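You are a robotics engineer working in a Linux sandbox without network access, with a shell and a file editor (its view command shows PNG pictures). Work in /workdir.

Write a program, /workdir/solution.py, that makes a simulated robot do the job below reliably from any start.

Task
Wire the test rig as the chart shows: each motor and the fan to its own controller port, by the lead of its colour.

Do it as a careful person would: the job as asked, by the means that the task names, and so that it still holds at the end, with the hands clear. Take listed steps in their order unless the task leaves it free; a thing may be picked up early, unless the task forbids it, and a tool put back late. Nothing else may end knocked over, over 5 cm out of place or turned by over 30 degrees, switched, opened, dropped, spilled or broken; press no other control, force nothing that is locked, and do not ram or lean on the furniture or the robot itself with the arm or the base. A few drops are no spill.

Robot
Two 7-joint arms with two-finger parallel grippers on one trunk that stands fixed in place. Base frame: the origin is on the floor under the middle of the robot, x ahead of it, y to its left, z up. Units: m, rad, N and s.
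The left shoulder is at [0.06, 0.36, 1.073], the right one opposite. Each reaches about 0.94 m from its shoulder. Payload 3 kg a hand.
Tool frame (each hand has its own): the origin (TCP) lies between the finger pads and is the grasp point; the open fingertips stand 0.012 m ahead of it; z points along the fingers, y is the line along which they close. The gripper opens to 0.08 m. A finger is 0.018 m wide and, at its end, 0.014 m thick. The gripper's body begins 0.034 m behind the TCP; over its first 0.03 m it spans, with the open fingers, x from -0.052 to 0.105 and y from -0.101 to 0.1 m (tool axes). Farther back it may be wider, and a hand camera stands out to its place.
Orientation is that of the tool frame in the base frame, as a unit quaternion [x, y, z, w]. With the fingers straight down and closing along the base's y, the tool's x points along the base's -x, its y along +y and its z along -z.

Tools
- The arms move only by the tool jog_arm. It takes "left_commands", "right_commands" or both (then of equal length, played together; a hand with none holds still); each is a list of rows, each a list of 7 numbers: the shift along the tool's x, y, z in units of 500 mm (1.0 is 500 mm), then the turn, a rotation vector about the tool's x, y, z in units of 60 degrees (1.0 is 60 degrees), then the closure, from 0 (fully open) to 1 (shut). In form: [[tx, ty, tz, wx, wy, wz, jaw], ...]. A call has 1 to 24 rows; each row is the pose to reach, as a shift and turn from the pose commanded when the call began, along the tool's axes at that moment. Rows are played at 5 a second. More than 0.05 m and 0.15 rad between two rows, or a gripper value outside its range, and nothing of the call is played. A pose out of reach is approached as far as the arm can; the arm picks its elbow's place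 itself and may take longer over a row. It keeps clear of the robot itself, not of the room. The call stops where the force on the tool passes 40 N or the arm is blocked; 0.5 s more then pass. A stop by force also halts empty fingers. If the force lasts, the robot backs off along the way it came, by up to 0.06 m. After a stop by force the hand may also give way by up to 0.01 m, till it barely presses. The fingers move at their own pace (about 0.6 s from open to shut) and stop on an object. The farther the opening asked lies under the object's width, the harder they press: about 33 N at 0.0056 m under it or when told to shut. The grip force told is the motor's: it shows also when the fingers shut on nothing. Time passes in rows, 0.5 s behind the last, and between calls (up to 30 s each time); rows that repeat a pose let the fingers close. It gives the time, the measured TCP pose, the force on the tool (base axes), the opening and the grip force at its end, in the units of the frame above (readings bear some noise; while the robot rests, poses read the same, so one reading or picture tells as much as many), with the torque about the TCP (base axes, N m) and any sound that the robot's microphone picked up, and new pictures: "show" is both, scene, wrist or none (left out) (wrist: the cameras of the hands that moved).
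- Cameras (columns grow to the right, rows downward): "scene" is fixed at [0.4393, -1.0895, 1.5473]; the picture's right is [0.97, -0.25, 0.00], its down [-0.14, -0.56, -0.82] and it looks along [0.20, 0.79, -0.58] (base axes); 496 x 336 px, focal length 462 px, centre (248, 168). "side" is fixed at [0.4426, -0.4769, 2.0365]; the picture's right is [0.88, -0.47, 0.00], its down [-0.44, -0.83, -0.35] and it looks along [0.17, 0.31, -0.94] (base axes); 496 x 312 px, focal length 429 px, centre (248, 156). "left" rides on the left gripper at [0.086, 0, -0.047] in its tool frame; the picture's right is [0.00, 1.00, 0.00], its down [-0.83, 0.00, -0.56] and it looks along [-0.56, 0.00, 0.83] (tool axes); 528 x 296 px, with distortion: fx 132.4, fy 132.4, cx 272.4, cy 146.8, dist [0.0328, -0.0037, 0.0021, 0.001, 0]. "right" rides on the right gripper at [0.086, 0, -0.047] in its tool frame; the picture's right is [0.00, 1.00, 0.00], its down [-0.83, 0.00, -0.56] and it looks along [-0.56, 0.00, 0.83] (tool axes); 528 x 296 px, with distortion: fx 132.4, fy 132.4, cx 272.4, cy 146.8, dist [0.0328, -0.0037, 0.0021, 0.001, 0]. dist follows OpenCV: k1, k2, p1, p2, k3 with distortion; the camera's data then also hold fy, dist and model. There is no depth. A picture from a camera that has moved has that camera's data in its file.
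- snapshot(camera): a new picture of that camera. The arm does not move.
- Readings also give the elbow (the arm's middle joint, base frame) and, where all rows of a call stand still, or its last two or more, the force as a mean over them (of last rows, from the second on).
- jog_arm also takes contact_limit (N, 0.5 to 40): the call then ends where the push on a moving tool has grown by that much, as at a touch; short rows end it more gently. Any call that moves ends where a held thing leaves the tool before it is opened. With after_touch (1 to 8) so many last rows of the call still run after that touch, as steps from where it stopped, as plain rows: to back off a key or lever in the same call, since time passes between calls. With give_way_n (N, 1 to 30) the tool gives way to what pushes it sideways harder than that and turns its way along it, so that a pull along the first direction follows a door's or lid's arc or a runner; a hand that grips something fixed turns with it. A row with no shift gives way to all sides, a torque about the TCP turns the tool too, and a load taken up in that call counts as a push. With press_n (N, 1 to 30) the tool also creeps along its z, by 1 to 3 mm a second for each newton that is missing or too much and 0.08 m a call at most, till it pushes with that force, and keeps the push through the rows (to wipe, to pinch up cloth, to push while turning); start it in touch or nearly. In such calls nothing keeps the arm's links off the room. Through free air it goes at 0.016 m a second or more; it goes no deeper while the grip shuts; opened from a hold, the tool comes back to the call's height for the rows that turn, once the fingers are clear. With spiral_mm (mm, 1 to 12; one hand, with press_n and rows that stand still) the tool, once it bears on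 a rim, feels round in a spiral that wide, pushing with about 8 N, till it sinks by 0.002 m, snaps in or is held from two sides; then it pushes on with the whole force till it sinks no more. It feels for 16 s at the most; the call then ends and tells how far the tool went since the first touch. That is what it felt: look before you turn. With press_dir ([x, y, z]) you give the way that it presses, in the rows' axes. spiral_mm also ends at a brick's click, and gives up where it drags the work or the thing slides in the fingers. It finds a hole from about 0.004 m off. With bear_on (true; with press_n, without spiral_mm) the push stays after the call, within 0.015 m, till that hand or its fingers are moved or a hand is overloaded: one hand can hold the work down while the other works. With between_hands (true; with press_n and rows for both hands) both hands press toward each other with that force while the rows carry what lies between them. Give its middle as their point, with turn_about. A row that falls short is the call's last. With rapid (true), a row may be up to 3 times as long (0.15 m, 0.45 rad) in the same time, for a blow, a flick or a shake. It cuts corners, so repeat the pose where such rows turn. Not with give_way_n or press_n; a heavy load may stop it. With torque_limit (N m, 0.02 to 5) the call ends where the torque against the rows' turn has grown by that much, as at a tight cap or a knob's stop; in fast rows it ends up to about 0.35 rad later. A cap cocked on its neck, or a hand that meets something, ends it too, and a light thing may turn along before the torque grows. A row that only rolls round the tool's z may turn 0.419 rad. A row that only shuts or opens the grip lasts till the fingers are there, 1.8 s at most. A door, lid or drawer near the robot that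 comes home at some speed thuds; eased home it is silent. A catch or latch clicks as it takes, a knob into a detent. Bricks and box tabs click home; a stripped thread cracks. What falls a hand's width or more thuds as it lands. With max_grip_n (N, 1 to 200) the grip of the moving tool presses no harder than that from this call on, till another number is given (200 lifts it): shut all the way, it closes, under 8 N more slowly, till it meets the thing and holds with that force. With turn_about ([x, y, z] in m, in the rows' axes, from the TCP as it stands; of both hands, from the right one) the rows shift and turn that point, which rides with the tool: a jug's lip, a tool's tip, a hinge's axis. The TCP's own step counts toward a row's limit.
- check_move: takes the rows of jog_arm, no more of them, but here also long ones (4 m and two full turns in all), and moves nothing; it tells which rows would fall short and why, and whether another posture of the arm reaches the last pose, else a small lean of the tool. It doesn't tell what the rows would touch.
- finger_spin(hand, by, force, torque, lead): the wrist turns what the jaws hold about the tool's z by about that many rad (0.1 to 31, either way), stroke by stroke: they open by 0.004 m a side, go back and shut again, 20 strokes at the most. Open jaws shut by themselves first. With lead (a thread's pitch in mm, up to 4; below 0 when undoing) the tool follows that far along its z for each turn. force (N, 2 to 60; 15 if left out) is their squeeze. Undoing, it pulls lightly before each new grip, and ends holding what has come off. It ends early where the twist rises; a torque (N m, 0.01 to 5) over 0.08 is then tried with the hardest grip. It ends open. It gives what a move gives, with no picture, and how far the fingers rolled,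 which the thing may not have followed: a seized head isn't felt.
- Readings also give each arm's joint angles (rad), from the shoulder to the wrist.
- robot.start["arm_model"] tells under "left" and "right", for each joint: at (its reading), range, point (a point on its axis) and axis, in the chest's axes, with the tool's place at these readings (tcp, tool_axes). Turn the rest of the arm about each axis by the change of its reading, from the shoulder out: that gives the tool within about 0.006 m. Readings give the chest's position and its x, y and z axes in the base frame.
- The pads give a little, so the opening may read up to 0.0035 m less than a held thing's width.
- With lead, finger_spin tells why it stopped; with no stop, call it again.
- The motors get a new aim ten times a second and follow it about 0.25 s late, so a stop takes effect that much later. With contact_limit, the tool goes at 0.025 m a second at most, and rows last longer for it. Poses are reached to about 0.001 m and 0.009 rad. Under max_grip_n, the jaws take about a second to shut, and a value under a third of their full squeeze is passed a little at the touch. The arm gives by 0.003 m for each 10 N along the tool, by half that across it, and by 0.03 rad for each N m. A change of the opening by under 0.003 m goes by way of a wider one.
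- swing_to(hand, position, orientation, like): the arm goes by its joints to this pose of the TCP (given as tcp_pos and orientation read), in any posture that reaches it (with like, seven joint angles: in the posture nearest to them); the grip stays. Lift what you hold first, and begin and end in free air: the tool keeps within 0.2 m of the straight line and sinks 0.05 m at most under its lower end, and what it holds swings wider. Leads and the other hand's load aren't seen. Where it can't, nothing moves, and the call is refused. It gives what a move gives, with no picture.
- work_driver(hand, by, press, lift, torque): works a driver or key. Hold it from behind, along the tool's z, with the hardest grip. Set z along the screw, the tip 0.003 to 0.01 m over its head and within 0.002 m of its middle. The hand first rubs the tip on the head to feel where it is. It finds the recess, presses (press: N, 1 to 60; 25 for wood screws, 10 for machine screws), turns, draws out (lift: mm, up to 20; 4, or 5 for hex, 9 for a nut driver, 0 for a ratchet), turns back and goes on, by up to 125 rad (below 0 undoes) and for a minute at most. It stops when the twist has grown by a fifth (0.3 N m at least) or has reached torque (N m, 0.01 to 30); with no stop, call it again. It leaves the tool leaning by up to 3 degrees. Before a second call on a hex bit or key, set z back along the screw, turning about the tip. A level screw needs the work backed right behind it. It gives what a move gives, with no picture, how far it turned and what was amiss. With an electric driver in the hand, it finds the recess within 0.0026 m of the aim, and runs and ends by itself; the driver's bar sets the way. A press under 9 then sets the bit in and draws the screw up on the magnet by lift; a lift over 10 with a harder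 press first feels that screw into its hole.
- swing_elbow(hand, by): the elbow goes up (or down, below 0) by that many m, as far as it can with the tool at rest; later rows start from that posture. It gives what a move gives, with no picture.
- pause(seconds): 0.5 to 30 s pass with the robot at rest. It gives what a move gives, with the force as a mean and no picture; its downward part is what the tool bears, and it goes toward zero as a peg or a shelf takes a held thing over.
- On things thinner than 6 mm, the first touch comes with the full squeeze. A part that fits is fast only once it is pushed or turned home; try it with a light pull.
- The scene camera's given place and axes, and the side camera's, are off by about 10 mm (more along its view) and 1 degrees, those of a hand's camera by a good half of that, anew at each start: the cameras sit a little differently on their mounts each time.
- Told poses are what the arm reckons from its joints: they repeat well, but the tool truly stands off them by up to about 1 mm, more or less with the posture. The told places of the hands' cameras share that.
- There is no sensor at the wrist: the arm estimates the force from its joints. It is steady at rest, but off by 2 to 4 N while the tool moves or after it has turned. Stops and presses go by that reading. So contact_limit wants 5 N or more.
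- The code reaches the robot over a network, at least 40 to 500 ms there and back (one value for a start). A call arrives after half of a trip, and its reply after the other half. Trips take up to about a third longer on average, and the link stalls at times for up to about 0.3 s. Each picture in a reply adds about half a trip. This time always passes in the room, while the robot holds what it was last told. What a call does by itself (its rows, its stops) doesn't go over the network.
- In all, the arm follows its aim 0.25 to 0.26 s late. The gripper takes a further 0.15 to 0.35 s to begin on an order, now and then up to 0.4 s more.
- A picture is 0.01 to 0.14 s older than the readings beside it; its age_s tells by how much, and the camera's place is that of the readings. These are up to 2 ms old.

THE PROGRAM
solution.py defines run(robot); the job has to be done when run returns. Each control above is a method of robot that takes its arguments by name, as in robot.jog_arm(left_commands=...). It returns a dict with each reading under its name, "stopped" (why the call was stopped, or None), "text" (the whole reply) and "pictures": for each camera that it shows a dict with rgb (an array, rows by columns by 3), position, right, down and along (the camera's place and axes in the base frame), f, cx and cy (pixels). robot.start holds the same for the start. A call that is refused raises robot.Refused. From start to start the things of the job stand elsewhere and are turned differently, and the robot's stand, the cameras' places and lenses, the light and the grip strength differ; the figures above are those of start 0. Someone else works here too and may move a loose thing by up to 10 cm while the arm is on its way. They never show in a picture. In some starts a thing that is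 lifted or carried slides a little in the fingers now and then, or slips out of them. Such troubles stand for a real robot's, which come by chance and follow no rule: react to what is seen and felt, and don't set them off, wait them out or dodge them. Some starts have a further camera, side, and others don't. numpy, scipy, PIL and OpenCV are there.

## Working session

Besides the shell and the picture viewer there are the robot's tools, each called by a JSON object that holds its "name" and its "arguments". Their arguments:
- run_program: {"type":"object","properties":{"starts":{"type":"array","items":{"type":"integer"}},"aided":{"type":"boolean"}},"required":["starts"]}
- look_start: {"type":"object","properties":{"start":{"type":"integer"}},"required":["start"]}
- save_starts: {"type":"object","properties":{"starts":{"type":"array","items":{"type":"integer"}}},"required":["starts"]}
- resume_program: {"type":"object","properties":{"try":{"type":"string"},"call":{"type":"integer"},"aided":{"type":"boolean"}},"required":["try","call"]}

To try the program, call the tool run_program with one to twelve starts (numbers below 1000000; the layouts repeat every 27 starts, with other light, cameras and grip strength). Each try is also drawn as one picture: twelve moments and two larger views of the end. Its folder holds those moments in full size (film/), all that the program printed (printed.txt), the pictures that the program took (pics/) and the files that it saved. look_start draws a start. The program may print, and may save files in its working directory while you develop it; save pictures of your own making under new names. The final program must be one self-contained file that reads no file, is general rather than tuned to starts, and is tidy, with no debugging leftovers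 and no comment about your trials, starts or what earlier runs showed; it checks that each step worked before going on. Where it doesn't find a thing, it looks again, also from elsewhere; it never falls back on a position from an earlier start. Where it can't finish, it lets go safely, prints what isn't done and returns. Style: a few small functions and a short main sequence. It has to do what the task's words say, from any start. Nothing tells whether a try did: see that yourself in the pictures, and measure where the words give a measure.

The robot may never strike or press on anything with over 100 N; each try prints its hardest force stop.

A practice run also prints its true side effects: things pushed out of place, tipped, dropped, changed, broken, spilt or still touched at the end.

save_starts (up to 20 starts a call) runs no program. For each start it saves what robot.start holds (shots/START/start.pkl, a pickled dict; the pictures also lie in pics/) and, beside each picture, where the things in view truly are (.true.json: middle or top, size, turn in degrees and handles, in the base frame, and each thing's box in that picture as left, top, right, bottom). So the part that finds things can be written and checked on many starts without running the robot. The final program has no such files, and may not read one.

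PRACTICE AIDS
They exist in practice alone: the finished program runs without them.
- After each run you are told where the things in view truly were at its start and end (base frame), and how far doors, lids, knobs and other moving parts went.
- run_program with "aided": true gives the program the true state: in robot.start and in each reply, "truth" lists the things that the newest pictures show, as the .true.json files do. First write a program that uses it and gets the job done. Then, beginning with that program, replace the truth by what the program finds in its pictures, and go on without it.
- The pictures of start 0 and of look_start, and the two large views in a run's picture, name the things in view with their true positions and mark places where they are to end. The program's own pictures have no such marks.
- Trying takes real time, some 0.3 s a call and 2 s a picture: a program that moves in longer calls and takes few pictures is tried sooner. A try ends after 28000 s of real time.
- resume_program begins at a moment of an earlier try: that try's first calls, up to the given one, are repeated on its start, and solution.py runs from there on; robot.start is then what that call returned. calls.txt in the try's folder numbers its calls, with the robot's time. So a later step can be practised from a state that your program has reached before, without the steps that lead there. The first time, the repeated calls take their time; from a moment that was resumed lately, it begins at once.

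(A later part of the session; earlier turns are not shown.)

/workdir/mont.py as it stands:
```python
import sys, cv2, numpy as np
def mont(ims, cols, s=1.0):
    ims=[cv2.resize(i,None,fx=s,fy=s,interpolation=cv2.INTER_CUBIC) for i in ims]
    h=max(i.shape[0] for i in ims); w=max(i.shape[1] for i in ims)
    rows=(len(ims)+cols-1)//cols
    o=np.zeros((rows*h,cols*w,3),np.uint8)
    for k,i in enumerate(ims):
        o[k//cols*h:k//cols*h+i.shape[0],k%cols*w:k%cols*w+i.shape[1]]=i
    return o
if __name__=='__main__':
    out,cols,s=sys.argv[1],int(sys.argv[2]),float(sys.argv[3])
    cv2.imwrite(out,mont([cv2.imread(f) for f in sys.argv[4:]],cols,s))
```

View /workdir/v/a.png

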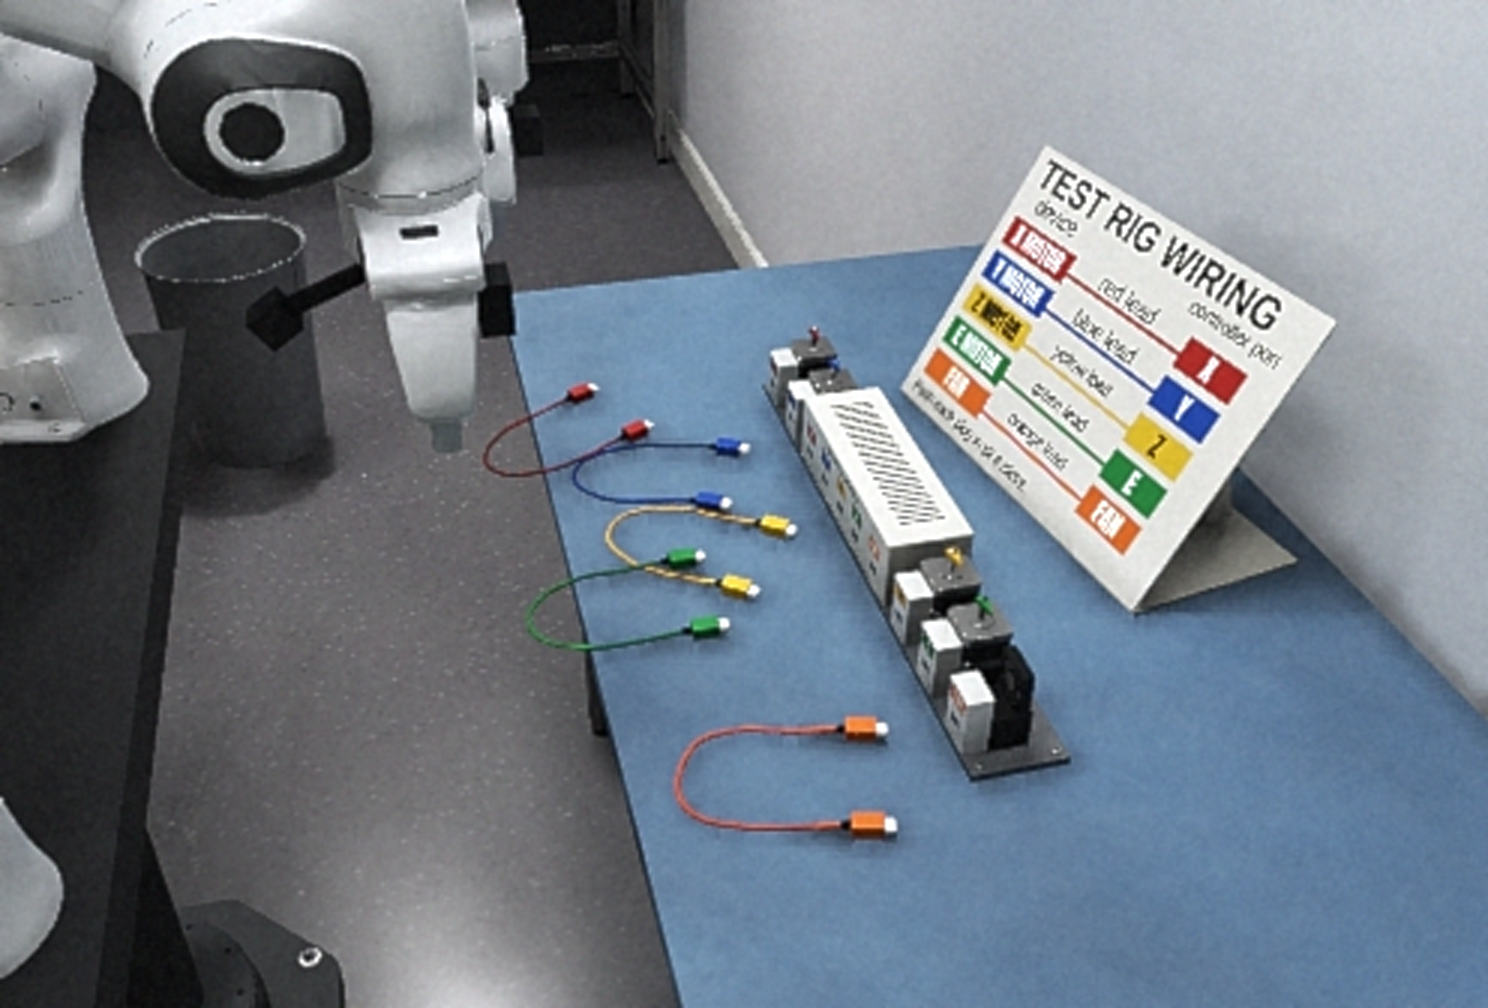

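View /workdir/v/b.png

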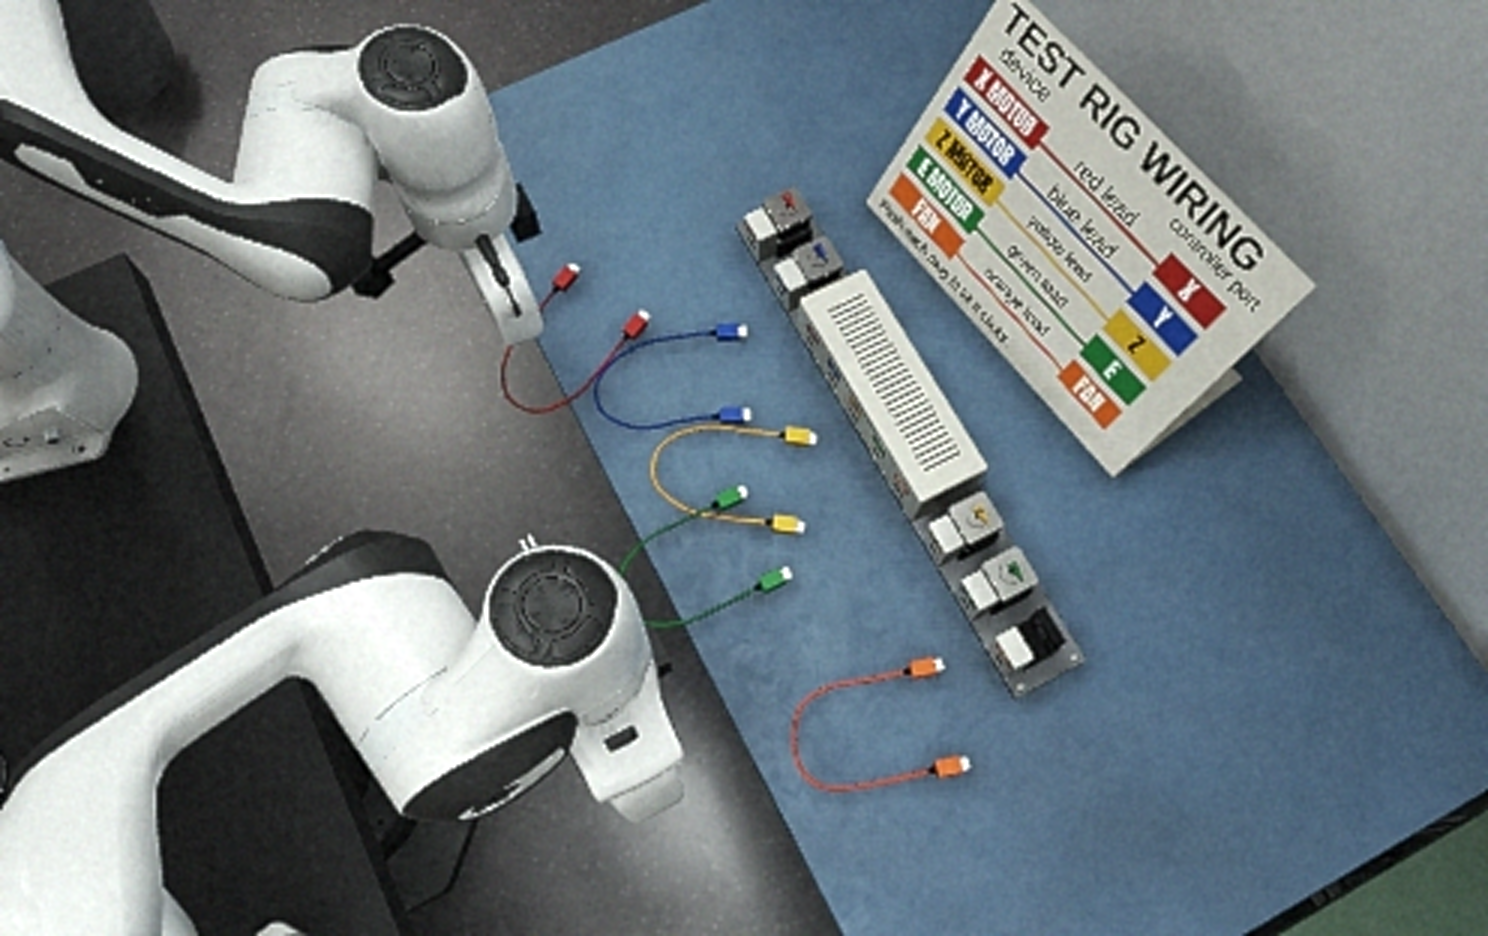

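View /workdir/v/c.png

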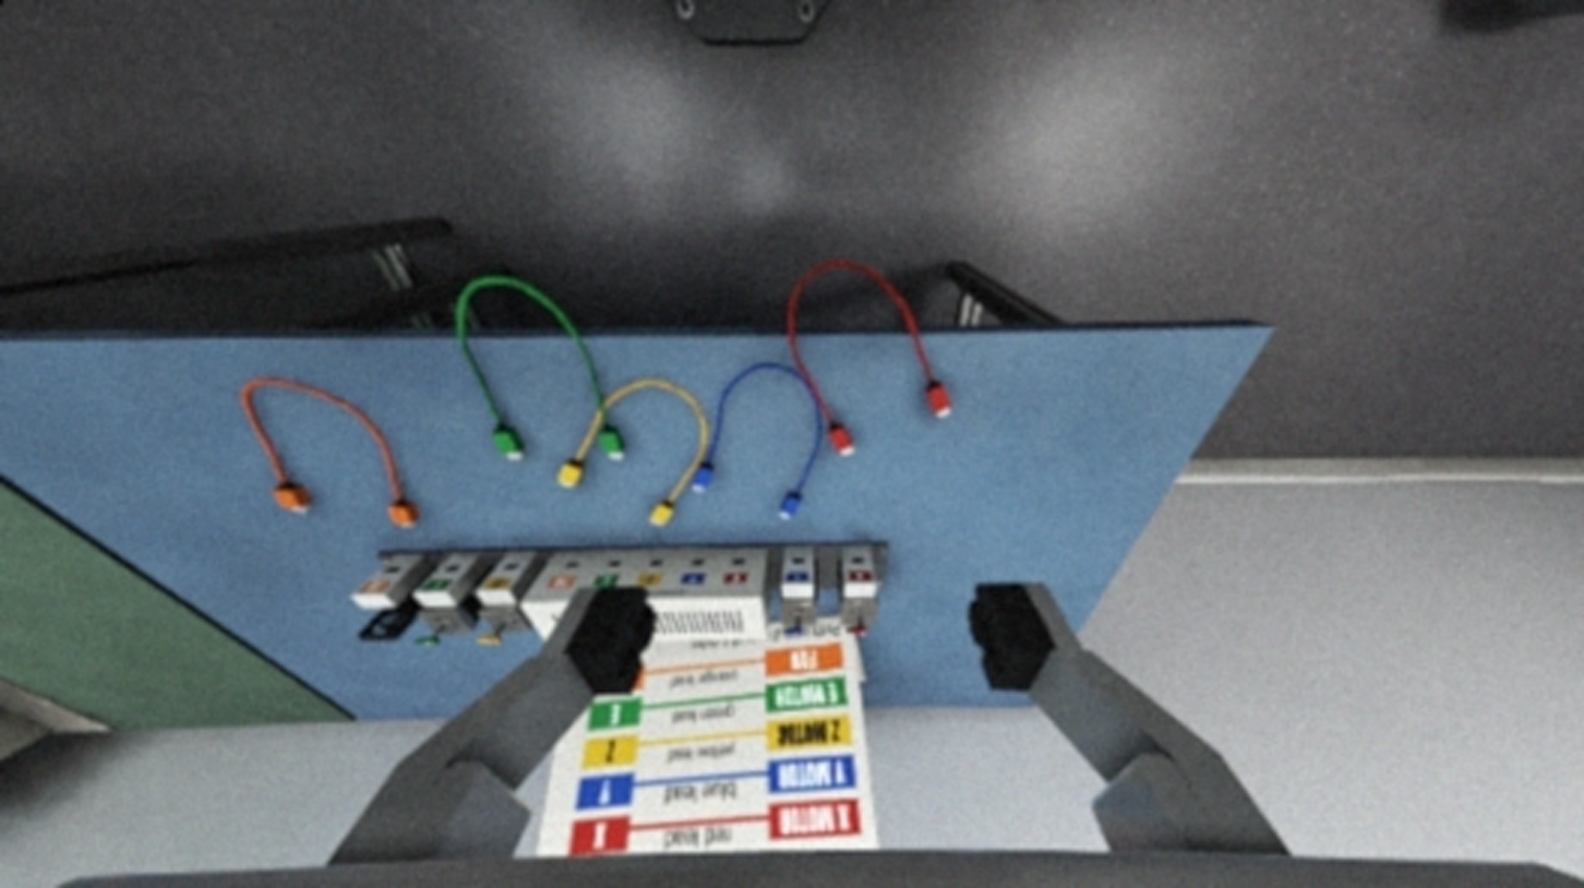

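```bash
cd /workdir; python mont.py v/a.png 3 1.2 $(for i in 0 1 2 3 4 5 6 7 8 9 10 11; do echo shots/$i/pics/000_scene.png; done)
python mont.py v/b.png 3 1.2 $(for i in $(seq 12 26); do echo shots/$i/pics/000_side.png; done)
python mont.py v/c.png 3 1.2 $(for i in $(seq 1 15); do echo shots/$i/pics/000_left.png; done)
python - <<'E'
import pickle,json,numpy as np
for s in range(40):
    d=pickle.load(open(f'shots/{s}/start.pkl','rb'))
    T={}
    for c in d['pictures']:
        for t in json.load(open(f'shots/{s}/pics/000_{c}.true.json'))['things']:
            T[(t['name'],tuple(t['centre']))]=t
    print(s,d['left_tcp_pos'],d['right_tcp_pos'],d['chest position'],d['chest axes'][0],list(d['pictures']),d['pictures']['left']['f'],d['pictures']['left']['rgb'].shape,d['pictures']['right']['f'])
    if s<28: print('   ',' '.join(f"{t['name'][0]}({t['centre'][0]:.2f},{t['centre'][1]:.2f},{t['centre'][2]:.3f},{t['yaw']:.0f})" for t in T.values() if 'lead' not in t['name']))
E
```

```text
0 [0.506, 0.1123, 1.0288] [0.4361, -0.2825, 1.068] [-0.0001, -0.0, 1.0731] [1.0, -0.0004, 0.0] ['scene', 'right', 'left', 'side'] 132.4 (296, 528, 3) 132.4
    r(0.59,0.23,0.746,-64) r(0.64,0.14,0.746,-64) b(0.73,0.08,0.746,-115) b(0.68,-0.01,0.746,-115) y(0.73,-0.06,0.746,-126) y(0.68,-0.14,0.746,-126) g(0.64,-0.09,0.747,-91) g(0.64,-0.19,0.746,-91) o(0.73,-0.34,0.746,-106) o(0.70,-0.44,0.746,-106)
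1 [0.6038, 0.2626, 1.0525] [0.6042, -0.2527, 1.0526] [0.0, 0.0, 1.0732] [1.0, -0.0004, 0.0] ['scene', 'right', 'left', 'side'] 132.4 (296, 528, 3) 132.4
    r(0.70,0.24,0.746,-125) r(0.64,0.15,0.746,-125) b(0.76,0.24,0.746,-94) b(0.75,0.14,0.746,-94) y(0.72,0.07,0.746,-69) y(0.76,-0.02,0.746,-69) g(0.76,-0.10,0.746,-105) g(0.73,-0.20,0.746,-105) o(0.77,-0.28,0.746,-92) o(0.77,-0.38,0.746,-92)
2 [0.5705, 0.1296, 1.0211] [0.5477, -0.3539, 1.0314] [-0.0, -0.0001, 1.0728] [1.0, -0.0004, 0.0] ['scene', 'right', 'left', 'side'] 132.4 (296, 528, 3) 132.4
    r(0.76,0.21,0.746,-122) r(0.70,0.13,0.746,-122) b(0.65,0.04,0.746,-89) b(0.66,-0.06,0.746,-89) y(0.76,-0.04,0.746,-82) y(0.77,-0.14,0.746,-82) g(0.75,-0.18,0.746,-84) g(0.76,-0.28,0.746,-84) o(0.67,-0.43,0.746,-70) o(0.70,-0.52,0.746,-70)
3 [0.5956, 0.2428, 1.0878] [0.4959, -0.1838, 1.1172] [-0.0002, -0.0001, 1.073] [1.0, -0.0004, 0.0] ['scene', 'right', 'left', 'side'] 132.4 (296, 528, 3) 132.4
    r(0.71,0.42,0.746,-72) r(0.74,0.33,0.746,-72) b(0.64,0.14,0.746,-84) b(0.65,0.04,0.746,-84) y(0.75,0.18,0.746,-80) y(0.77,0.08,0.746,-79) g(0.73,0.03,0.746,-104) g(0.70,-0.07,0.746,-104) o(0.62,-0.09,0.746,-78) o(0.65,-0.19,0.746,-78)
4 [0.5773, 0.2262, 1.0473] [0.5176, -0.2425, 1.0315] [0.0001, 0.0, 1.073] [1.0, 0.0, 0.0] ['scene', 'right', 'left', 'side'] 132.4 (296, 528, 3) 132.4
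    r(0.62,0.24,0.746,-86) r(0.63,0.14,0.746,-86) b(0.66,0.18,0.746,-87) b(0.66,0.08,0.746,-86) y(0.75,-0.04,0.746,-86) y(0.76,-0.14,0.746,-86) g(0.66,-0.03,0.746,-89) g(0.66,-0.13,0.747,-89) o(0.77,-0.29,0.746,-103) o(0.75,-0.39,0.746,-103)
5 [0.6454, 0.1746, 1.0365] [0.6147, -0.275, 1.1142] [-0.0001, -0.0001, 1.0729] [1.0, -0.0004, 0.0] ['scene', 'right', 'left', 'side'] 132.4 (296, 528, 3) 132.4
    r(0.65,0.28,0.746,-111) r(0.61,0.19,0.747,-112) b(0.75,0.20,0.746,-114) b(0.71,0.11,0.746,-114) y(0.77,0.06,0.746,-94) y(0.77,-0.04,0.746,-94) g(0.75,-0.09,0.746,-86) g(0.76,-0.19,0.746,-86) o(0.72,-0.30,0.746,-56) o(0.77,-0.38,0.746,-56)
6 [0.5353, 0.2381, 1.1019] [0.6071, -0.3245, 1.0765] [-0.0001, -0.0001, 1.0729] [1.0, -0.0004, 0.0] ['scene', 'right', 'left', 'side'] 132.4 (296, 528, 3) 132.4
    r(0.66,0.28,0.746,-56) r(0.72,0.20,0.746,-56) b(0.62,0.06,0.746,-97) b(0.61,-0.04,0.746,-97) y(0.74,-0.10,0.746,-84) y(0.75,-0.20,0.746,-83) g(0.71,-0.15,0.747,-65) g(0.75,-0.25,0.746,-65) o(0.74,-0.31,0.746,-56) o(0.80,-0.39,0.746,-56)
7 [0.5168, 0.1401, 1.0964] [0.512, -0.302, 1.072] [-0.0001, -0.0, 1.073] [1.0, -0.0004, 0.0] ['scene', 'right', 'left', 'side'] 132.4 (296, 528, 3) 132.4
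    r(0.77,0.26,0.746,-112) r(0.73,0.17,0.746,-112) b(0.68,0.10,0.746,-79) b(0.70,-0.00,0.747,-79) y(0.77,0.04,0.746,-98) y(0.76,-0.06,0.746,-98) g(0.74,-0.14,0.746,-115) g(0.70,-0.23,0.746,-115) o(0.73,-0.33,0.746,-92) o(0.72,-0.43,0.746,-92)
8 [0.5315, 0.1434, 1.0448] [0.5981, -0.3356, 1.0307] [0.0001, 0.0, 1.0731] [1.0, 0.0, 0.0] ['scene', 'right', 'left', 'side'] 132.4 (296, 528, 3) 132.4
    r(0.61,0.18,0.746,-85) r(0.62,0.08,0.746,-84) b(0.63,0.13,0.746,-75) b(0.67,0.01,0.747,-85) y(0.71,0.08,0.746,-68) y(0.76,-0.01,0.746,-65) g(0.74,-0.13,0.746,-84) g(0.75,-0.23,0.746,-87) o(0.73,-0.19,0.746,-96) o(0.72,-0.29,0.746,-96)
9 [0.4909, 0.1996, 1.0352] [0.5678, -0.3052, 1.0523] [0.0001, 0.0, 1.0729] [1.0, 0.0, 0.0] ['scene', 'right', 'left', 'side'] 132.4 (296, 528, 3) 132.4
    r(0.71,0.31,0.746,-104) r(0.69,0.21,0.746,-104) b(0.74,0.20,0.746,-74) b(0.77,0.10,0.746,-74) y(0.74,-0.00,0.746,-113) y(0.70,-0.10,0.746,-113) g(0.64,-0.07,0.747,-56) g(0.70,-0.15,0.746,-56) o(0.63,-0.27,0.746,-101) o(0.61,-0.37,0.746,-101)
10 [0.6024, 0.2501, 1.0532] [0.4882, -0.2188, 1.0337] [-0.0, 0.0001, 1.0731] [1.0, -0.0004, 0.0] ['scene', 'right', 'left', 'side'] 132.4 (296, 528, 3) 132.4
    r(0.73,0.30,0.746,-66) r(0.77,0.21,0.746,-66) b(0.73,0.15,0.746,-80) b(0.74,0.05,0.746,-80) y(0.75,-0.01,0.746,-94) y(0.74,-0.10,0.746,-94) g(0.73,-0.06,0.746,-95) g(0.72,-0.16,0.746,-95) o(0.64,-0.21,0.746,-117) o(0.60,-0.30,0.746,-117)
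11 [0.4682, 0.2329, 1.1081] [0.5992, -0.1649, 1.099] [0.0001, 0.0001, 1.073] [1.0, -0.0004, 0.0] ['scene', 'right', 'left', 'side'] 132.4 (296, 528, 3) 132.4
    r(0.60,0.29,0.746,-62) r(0.65,0.21,0.747,-62) b(0.62,0.14,0.746,-93) b(0.61,0.04,0.746,-93) y(0.77,0.23,0.746,-103) y(0.75,0.13,0.746,-103) g(0.63,-0.03,0.746,-69) g(0.67,-0.12,0.746,-69) o(0.69,-0.21,0.746,-117) o(0.64,-0.30,0.746,-117)
12 [0.527, 0.2288, 1.1156] [0.4734, -0.2365, 1.0584] [-0.0, -0.0002, 1.073] [1.0, -0.0004, 0.0] ['scene', 'right', 'left', 'side'] 132.4 (296, 528, 3) 132.4
    r(0.60,0.18,0.746,-65) r(0.65,0.09,0.746,-65) b(0.74,0.18,0.746,-85) b(0.75,0.08,0.746,-85) y(0.70,-0.01,0.746,-104) y(0.68,-0.11,0.746,-104) g(0.74,-0.14,0.746,-77) g(0.76,-0.24,0.746,-77) o(0.65,-0.31,0.746,-56) o(0.70,-0.40,0.746,-56)
13 [0.6736, 0.1152, 1.0868] [0.5137, -0.2597, 1.0638] [0.0, -0.0, 1.073] [1.0, -0.0004, 0.0] ['scene', 'right', 'left', 'side'] 132.4 (296, 528, 3) 132.4
    r(0.63,0.12,0.746,-72) r(0.66,0.03,0.746,-72) b(0.77,0.11,0.746,-114) b(0.73,0.02,0.746,-114) y(0.72,-0.04,0.746,-110) y(0.69,-0.13,0.746,-110) g(0.69,-0.20,0.746,-97) g(0.68,-0.30,0.746,-96) o(0.69,-0.36,0.746,-98) o(0.68,-0.46,0.746,-98)
14 [0.6117, 0.2171, 1.1018] [0.5142, -0.3267, 1.0395] [0.0, 0.0001, 1.0729] [1.0, -0.0004, 0.0] ['scene', 'right', 'left', 'side'] 132.4 (296, 528, 3) 132.4
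    r(0.79,0.28,0.746,-121) r(0.73,0.19,0.746,-121) b(0.70,0.05,0.746,-75) b(0.73,-0.04,0.746,-75) y(0.75,0.01,0.746,-96) y(0.74,-0.09,0.746,-96) g(0.66,-0.09,0.746,-86) g(0.67,-0.19,0.746,-86) o(0.72,-0.28,0.746,-85) o(0.73,-0.38,0.746,-85)
15 [0.6071, 0.1481, 1.0249] [0.5381, -0.3249, 1.1256] [0.0, 0.0001, 1.073] [1.0, 0.0, 0.0] ['scene', 'right', 'left', 'side'] 132.4 (296, 528, 3) 132.4
    r(0.65,0.16,0.746,-83) r(0.67,0.06,0.746,-83) b(0.76,-0.01,0.746,-104) b(0.74,-0.11,0.746,-104) y(0.70,-0.05,0.746,-93) y(0.70,-0.15,0.746,-93) g(0.69,-0.21,0.746,-109) g(0.66,-0.31,0.746,-109) o(0.74,-0.34,0.746,-62) o(0.79,-0.43,0.746,-62)
16 [0.4874, 0.1926, 1.0307] [0.4894, -0.3029, 1.0348] [0.0, -0.0, 1.0732] [1.0, -0.0004, 0.0] ['scene', 'right', 'left', 'side'] 132.4 (296, 528, 3) 132.4
    r(0.72,0.33,0.746,-76) r(0.74,0.24,0.746,-76) b(0.68,0.07,0.747,-108) b(0.65,-0.03,0.746,-108) y(0.77,0.07,0.746,-107) y(0.74,-0.03,0.746,-107) g(0.71,-0.15,0.746,-116) g(0.67,-0.24,0.746,-116) o(0.63,-0.30,0.746,-71) o(0.66,-0.40,0.746,-71)
17 [0.53, 0.2032, 1.0244] [0.5973, -0.2728, 1.0489] [-0.0, 0.0, 1.073] [1.0, -0.0004, 0.0] ['scene', 'right', 'left', 'side'] 132.4 (296, 528, 3) 132.4
    r(0.63,0.29,0.746,-55) r(0.69,0.20,0.746,-55) b(0.71,0.13,0.746,-61) b(0.76,0.04,0.746,-60) y(0.73,-0.10,0.746,-80) y(0.75,-0.20,0.746,-80) g(0.66,-0.04,0.746,-105) g(0.63,-0.14,0.746,-105) o(0.69,-0.30,0.746,-117) o(0.65,-0.39,0.746,-117)
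18 [0.5464, 0.1417, 1.0941] [0.4625, -0.2843, 1.0759] [0.0001, -0.0002, 1.0729] [1.0, -0.0004, 0.0] ['scene', 'right', 'left', 'side'] 132.4 (296, 528, 3) 132.4
    r(0.72,0.32,0.746,-117) r(0.68,0.23,0.746,-117) b(0.72,0.17,0.746,-95) b(0.72,0.07,0.746,-95) y(0.77,0.00,0.746,-117) y(0.72,-0.09,0.746,-117) g(0.76,-0.16,0.746,-124) g(0.70,-0.25,0.746,-124) o(0.62,-0.19,0.747,-113) o(0.58,-0.28,0.746,-113)
19 [0.5862, 0.2785, 1.0408] [0.6264, -0.2965, 1.0307] [0.0001, 0.0001, 1.073] [1.0, -0.0004, 0.0] ['scene', 'right', 'left', 'side'] 132.4 (296, 528, 3) 132.4
    r(0.77,0.23,0.746,-116) r(0.73,0.14,0.746,-116) b(0.61,0.10,0.746,-76) b(0.63,-0.00,0.746,-76) y(0.75,0.07,0.746,-102) y(0.73,-0.03,0.746,-102) g(0.75,-0.09,0.746,-118) g(0.70,-0.18,0.746,-118) o(0.71,-0.24,0.746,-69) o(0.75,-0.33,0.746,-69)
20 [0.5777, 0.1449, 1.0612] [0.5227, -0.2538, 1.0689] [0.0001, 0.0001, 1.0731] [1.0, -0.0004, 0.0] ['scene', 'right', 'left', 'side'] 132.4 (296, 528, 3) 132.4
    r(0.67,0.20,0.746,-94) r(0.67,0.10,0.746,-94) b(0.63,0.05,0.746,-100) b(0.61,-0.04,0.746,-100) y(0.72,0.00,0.746,-73) y(0.75,-0.09,0.746,-73) g(0.65,-0.13,0.746,-101) g(0.63,-0.23,0.747,-101) o(0.73,-0.27,0.746,-121) o(0.68,-0.35,0.746,-121)
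21 [0.5795, 0.2941, 1.038] [0.5746, -0.2727, 1.12] [0.0001, 0.0001, 1.0731] [1.0, -0.0004, 0.0] ['scene', 'right', 'left', 'side'] 132.4 (296, 528, 3) 132.4
    r(0.71,0.31,0.746,-124) r(0.63,0.21,0.747,-134) b(0.71,0.21,0.746,-122) b(0.66,0.12,0.746,-121) y(0.72,0.03,0.746,-123) y(0.67,-0.05,0.746,-123) g(0.76,-0.03,0.746,-91) g(0.76,-0.13,0.746,-91) o(0.69,-0.24,0.746,-81) o(0.71,-0.34,0.746,-81)
22 [0.5723, 0.1059, 1.0864] [0.526, -0.3416, 1.061] [-0.0001, -0.0002, 1.073] [1.0, 0.0, 0.0] ['scene', 'right', 'left', 'side'] 132.4 (296, 528, 3) 132.4
    r(0.64,0.17,0.746,-87) r(0.65,0.07,0.746,-87) b(0.65,0.02,0.746,-97) b(0.64,-0.08,0.747,-97) y(0.75,-0.05,0.746,-92) y(0.75,-0.15,0.746,-92) g(0.69,-0.24,0.746,-91) g(0.69,-0.34,0.746,-91) o(0.75,-0.39,0.746,-71) o(0.78,-0.48,0.746,-71)
23 [0.5741, 0.1736, 1.019] [0.5486, -0.3021, 1.1032] [-0.0001, -0.0001, 1.0731] [1.0, 0.0, 0.0] ['scene', 'right', 'left', 'side'] 132.4 (296, 528, 3) 132.4
    r(0.73,0.25,0.746,-72) r(0.76,0.15,0.746,-72) b(0.67,-0.01,0.746,-104) b(0.64,-0.11,0.746,-104) y(0.75,-0.01,0.746,-87) y(0.76,-0.10,0.746,-87) g(0.68,-0.20,0.746,-82) g(0.69,-0.30,0.746,-82) o(0.77,-0.40,0.746,-122) o(0.72,-0.49,0.746,-122)
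24 [0.4862, 0.2082, 1.1095] [0.4512, -0.2815, 1.0799] [-0.0001, -0.0001, 1.073] [1.0, 0.0, 0.0] ['scene', 'right', 'left', 'side'] 132.4 (296, 528, 3) 132.4
    r(0.73,0.33,0.746,-70) r(0.76,0.24,0.746,-70) b(0.69,0.04,0.747,-108) b(0.66,-0.06,0.746,-109) y(0.73,0.11,0.746,-80) y(0.75,0.01,0.746,-80) g(0.74,-0.11,0.746,-84) g(0.75,-0.21,0.746,-84) o(0.66,-0.27,0.746,-102) o(0.64,-0.37,0.746,-101)
25 [0.5691, 0.1023, 1.0608] [0.575, -0.3277, 1.1034] [-0.0002, 0.0001, 1.0729] [1.0, 0.0, 0.0] ['scene', 'right', 'left', 'side'] 132.4 (296, 528, 3) 132.4
    r(0.73,0.28,0.746,-93) r(0.72,0.18,0.746,-93) b(0.68,0.02,0.747,-91) b(0.68,-0.09,0.746,-92) y(0.77,0.07,0.746,-103) y(0.75,-0.03,0.746,-103) g(0.69,-0.19,0.746,-99) g(0.67,-0.28,0.746,-99) o(0.75,-0.36,0.746,-54) o(0.81,-0.44,0.746,-54)
26 [0.5839, 0.1405, 1.1147] [0.6179, -0.314, 1.0861] [0.0, -0.0001, 1.073] [1.0, -0.0004, 0.0] ['scene', 'right', 'left', 'side'] 132.4 (296, 528, 3) 132.4
    r(0.68,0.32,0.746,-85) r(0.69,0.22,0.746,-85) b(0.75,0.05,0.746,-115) b(0.70,-0.04,0.746,-114) y(0.72,0.01,0.746,-87) y(0.73,-0.10,0.746,-85) g(0.69,-0.14,0.746,-103) g(0.67,-0.24,0.746,-103) o(0.67,-0.28,0.746,-102) o(0.65,-0.38,0.746,-102)
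27 [0.5123, 0.135, 1.0811] [0.418, -0.3118, 1.0742] [0.0001, -0.0001, 1.0729] [1.0, -0.0004, 0.0] ['scene', 'right', 'left', 'side'] 132.4 (296, 528, 3) 132.4
    r(0.59,0.23,0.746,-64) r(0.64,0.14,0.746,-64) b(0.73,0.08,0.746,-115) b(0.68,-0.01,0.746,-115) y(0.73,-0.06,0.746,-126) y(0.68,-0.14,0.746,-126) g(0.64,-0.09,0.747,-91) g(0.64,-0.19,0.746,-91) o(0.73,-0.34,0.746,-106) o(0.70,-0.44,0.746,-106)
28 [0.612, 0.2988, 1.0731] [0.5571, -0.2323, 1.0887] [-0.0001, -0.0, 1.0731] [1.0, 0.0, 0.0] ['scene', 'right', 'left', 'side'] 132.4 (296, 528, 3) 132.4
29 [0.5071, 0.1165, 1.0821] [0.5351, -0.3233, 1.0981] [0.0001, -0.0001, 1.073] [1.0, 0.0, 0.0] ['scene', 'right', 'left', 'side'] 132.4 (296, 528, 3) 132.4
30 [0.5444, 0.2421, 1.0798] [0.5971, -0.2417, 1.1188] [-0.0002, -0.0, 1.0729] [1.0, -0.0004, 0.0] ['scene', 'right', 'left', 'side'] 132.4 (296, 528, 3) 132.4
31 [0.6006, 0.2396, 1.0744] [0.5685, -0.187, 1.083] [-0.0001, 0.0001, 1.073] [1.0, -0.0004, 0.0] ['scene', 'right', 'left', 'side'] 132.4 (296, 528, 3) 132.4
32 [0.5836, 0.2392, 1.0424] [0.508, -0.202, 1.0629] [0.0001, 0.0, 1.0729] [1.0, -0.0004, 0.0] ['scene', 'right', 'left', 'side'] 132.4 (296, 528, 3) 132.4
33 [0.5426, 0.1838, 1.0932] [0.5217, -0.334, 1.0493] [0.0, -0.0, 1.0731] [1.0, 0.0, 0.0] ['scene', 'right', 'left', 'side'] 132.4 (296, 528, 3) 132.4
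34 [0.501, 0.1243, 1.0169] [0.5209, -0.336, 1.0452] [-0.0001, -0.0, 1.0729] [1.0, -0.0004, 0.0] ['scene', 'right', 'left', 'side'] 132.4 (296, 528, 3) 132.4
35 [0.67, 0.1528, 1.0925] [0.4585, -0.2622, 1.1102] [0.0, -0.0001, 1.073] [1.0, 0.0, 0.0] ['scene', 'right', 'left', 'side'] 132.4 (296, 528, 3) 132.4
36 [0.5527, 0.1317, 1.0757] [0.4953, -0.2168, 1.0492] [-0.0001, 0.0, 1.0731] [1.0, -0.0004, 0.0] ['scene', 'right', 'left', 'side'] 132.4 (296, 528, 3) 132.4
37 [0.5244, 0.1356, 1.1056] [0.5382, -0.2516, 1.1215] [-0.0, 0.0002, 1.0729] [1.0, 0.0, 0.0] ['scene', 'right', 'left', 'side'] 132.4 (296, 528, 3) 132.4
38 [0.4777, 0.2916, 1.1195] [0.4957, -0.1416, 1.1135] [-0.0, -0.0, 1.073] [1.0, -0.0004, 0.0] ['scene', 'right', 'left', 'side'] 132.4 (296, 528, 3) 132.4
39 [0.5413, 0.1699, 1.0376] [0.6181, -0.2756, 1.0771] [0.0, -0.0, 1.073] [1.0, -0.0004, 0.0] ['scene', 'right', 'left', 'side'] 132.4 (296, 528, 3) 132.4
```

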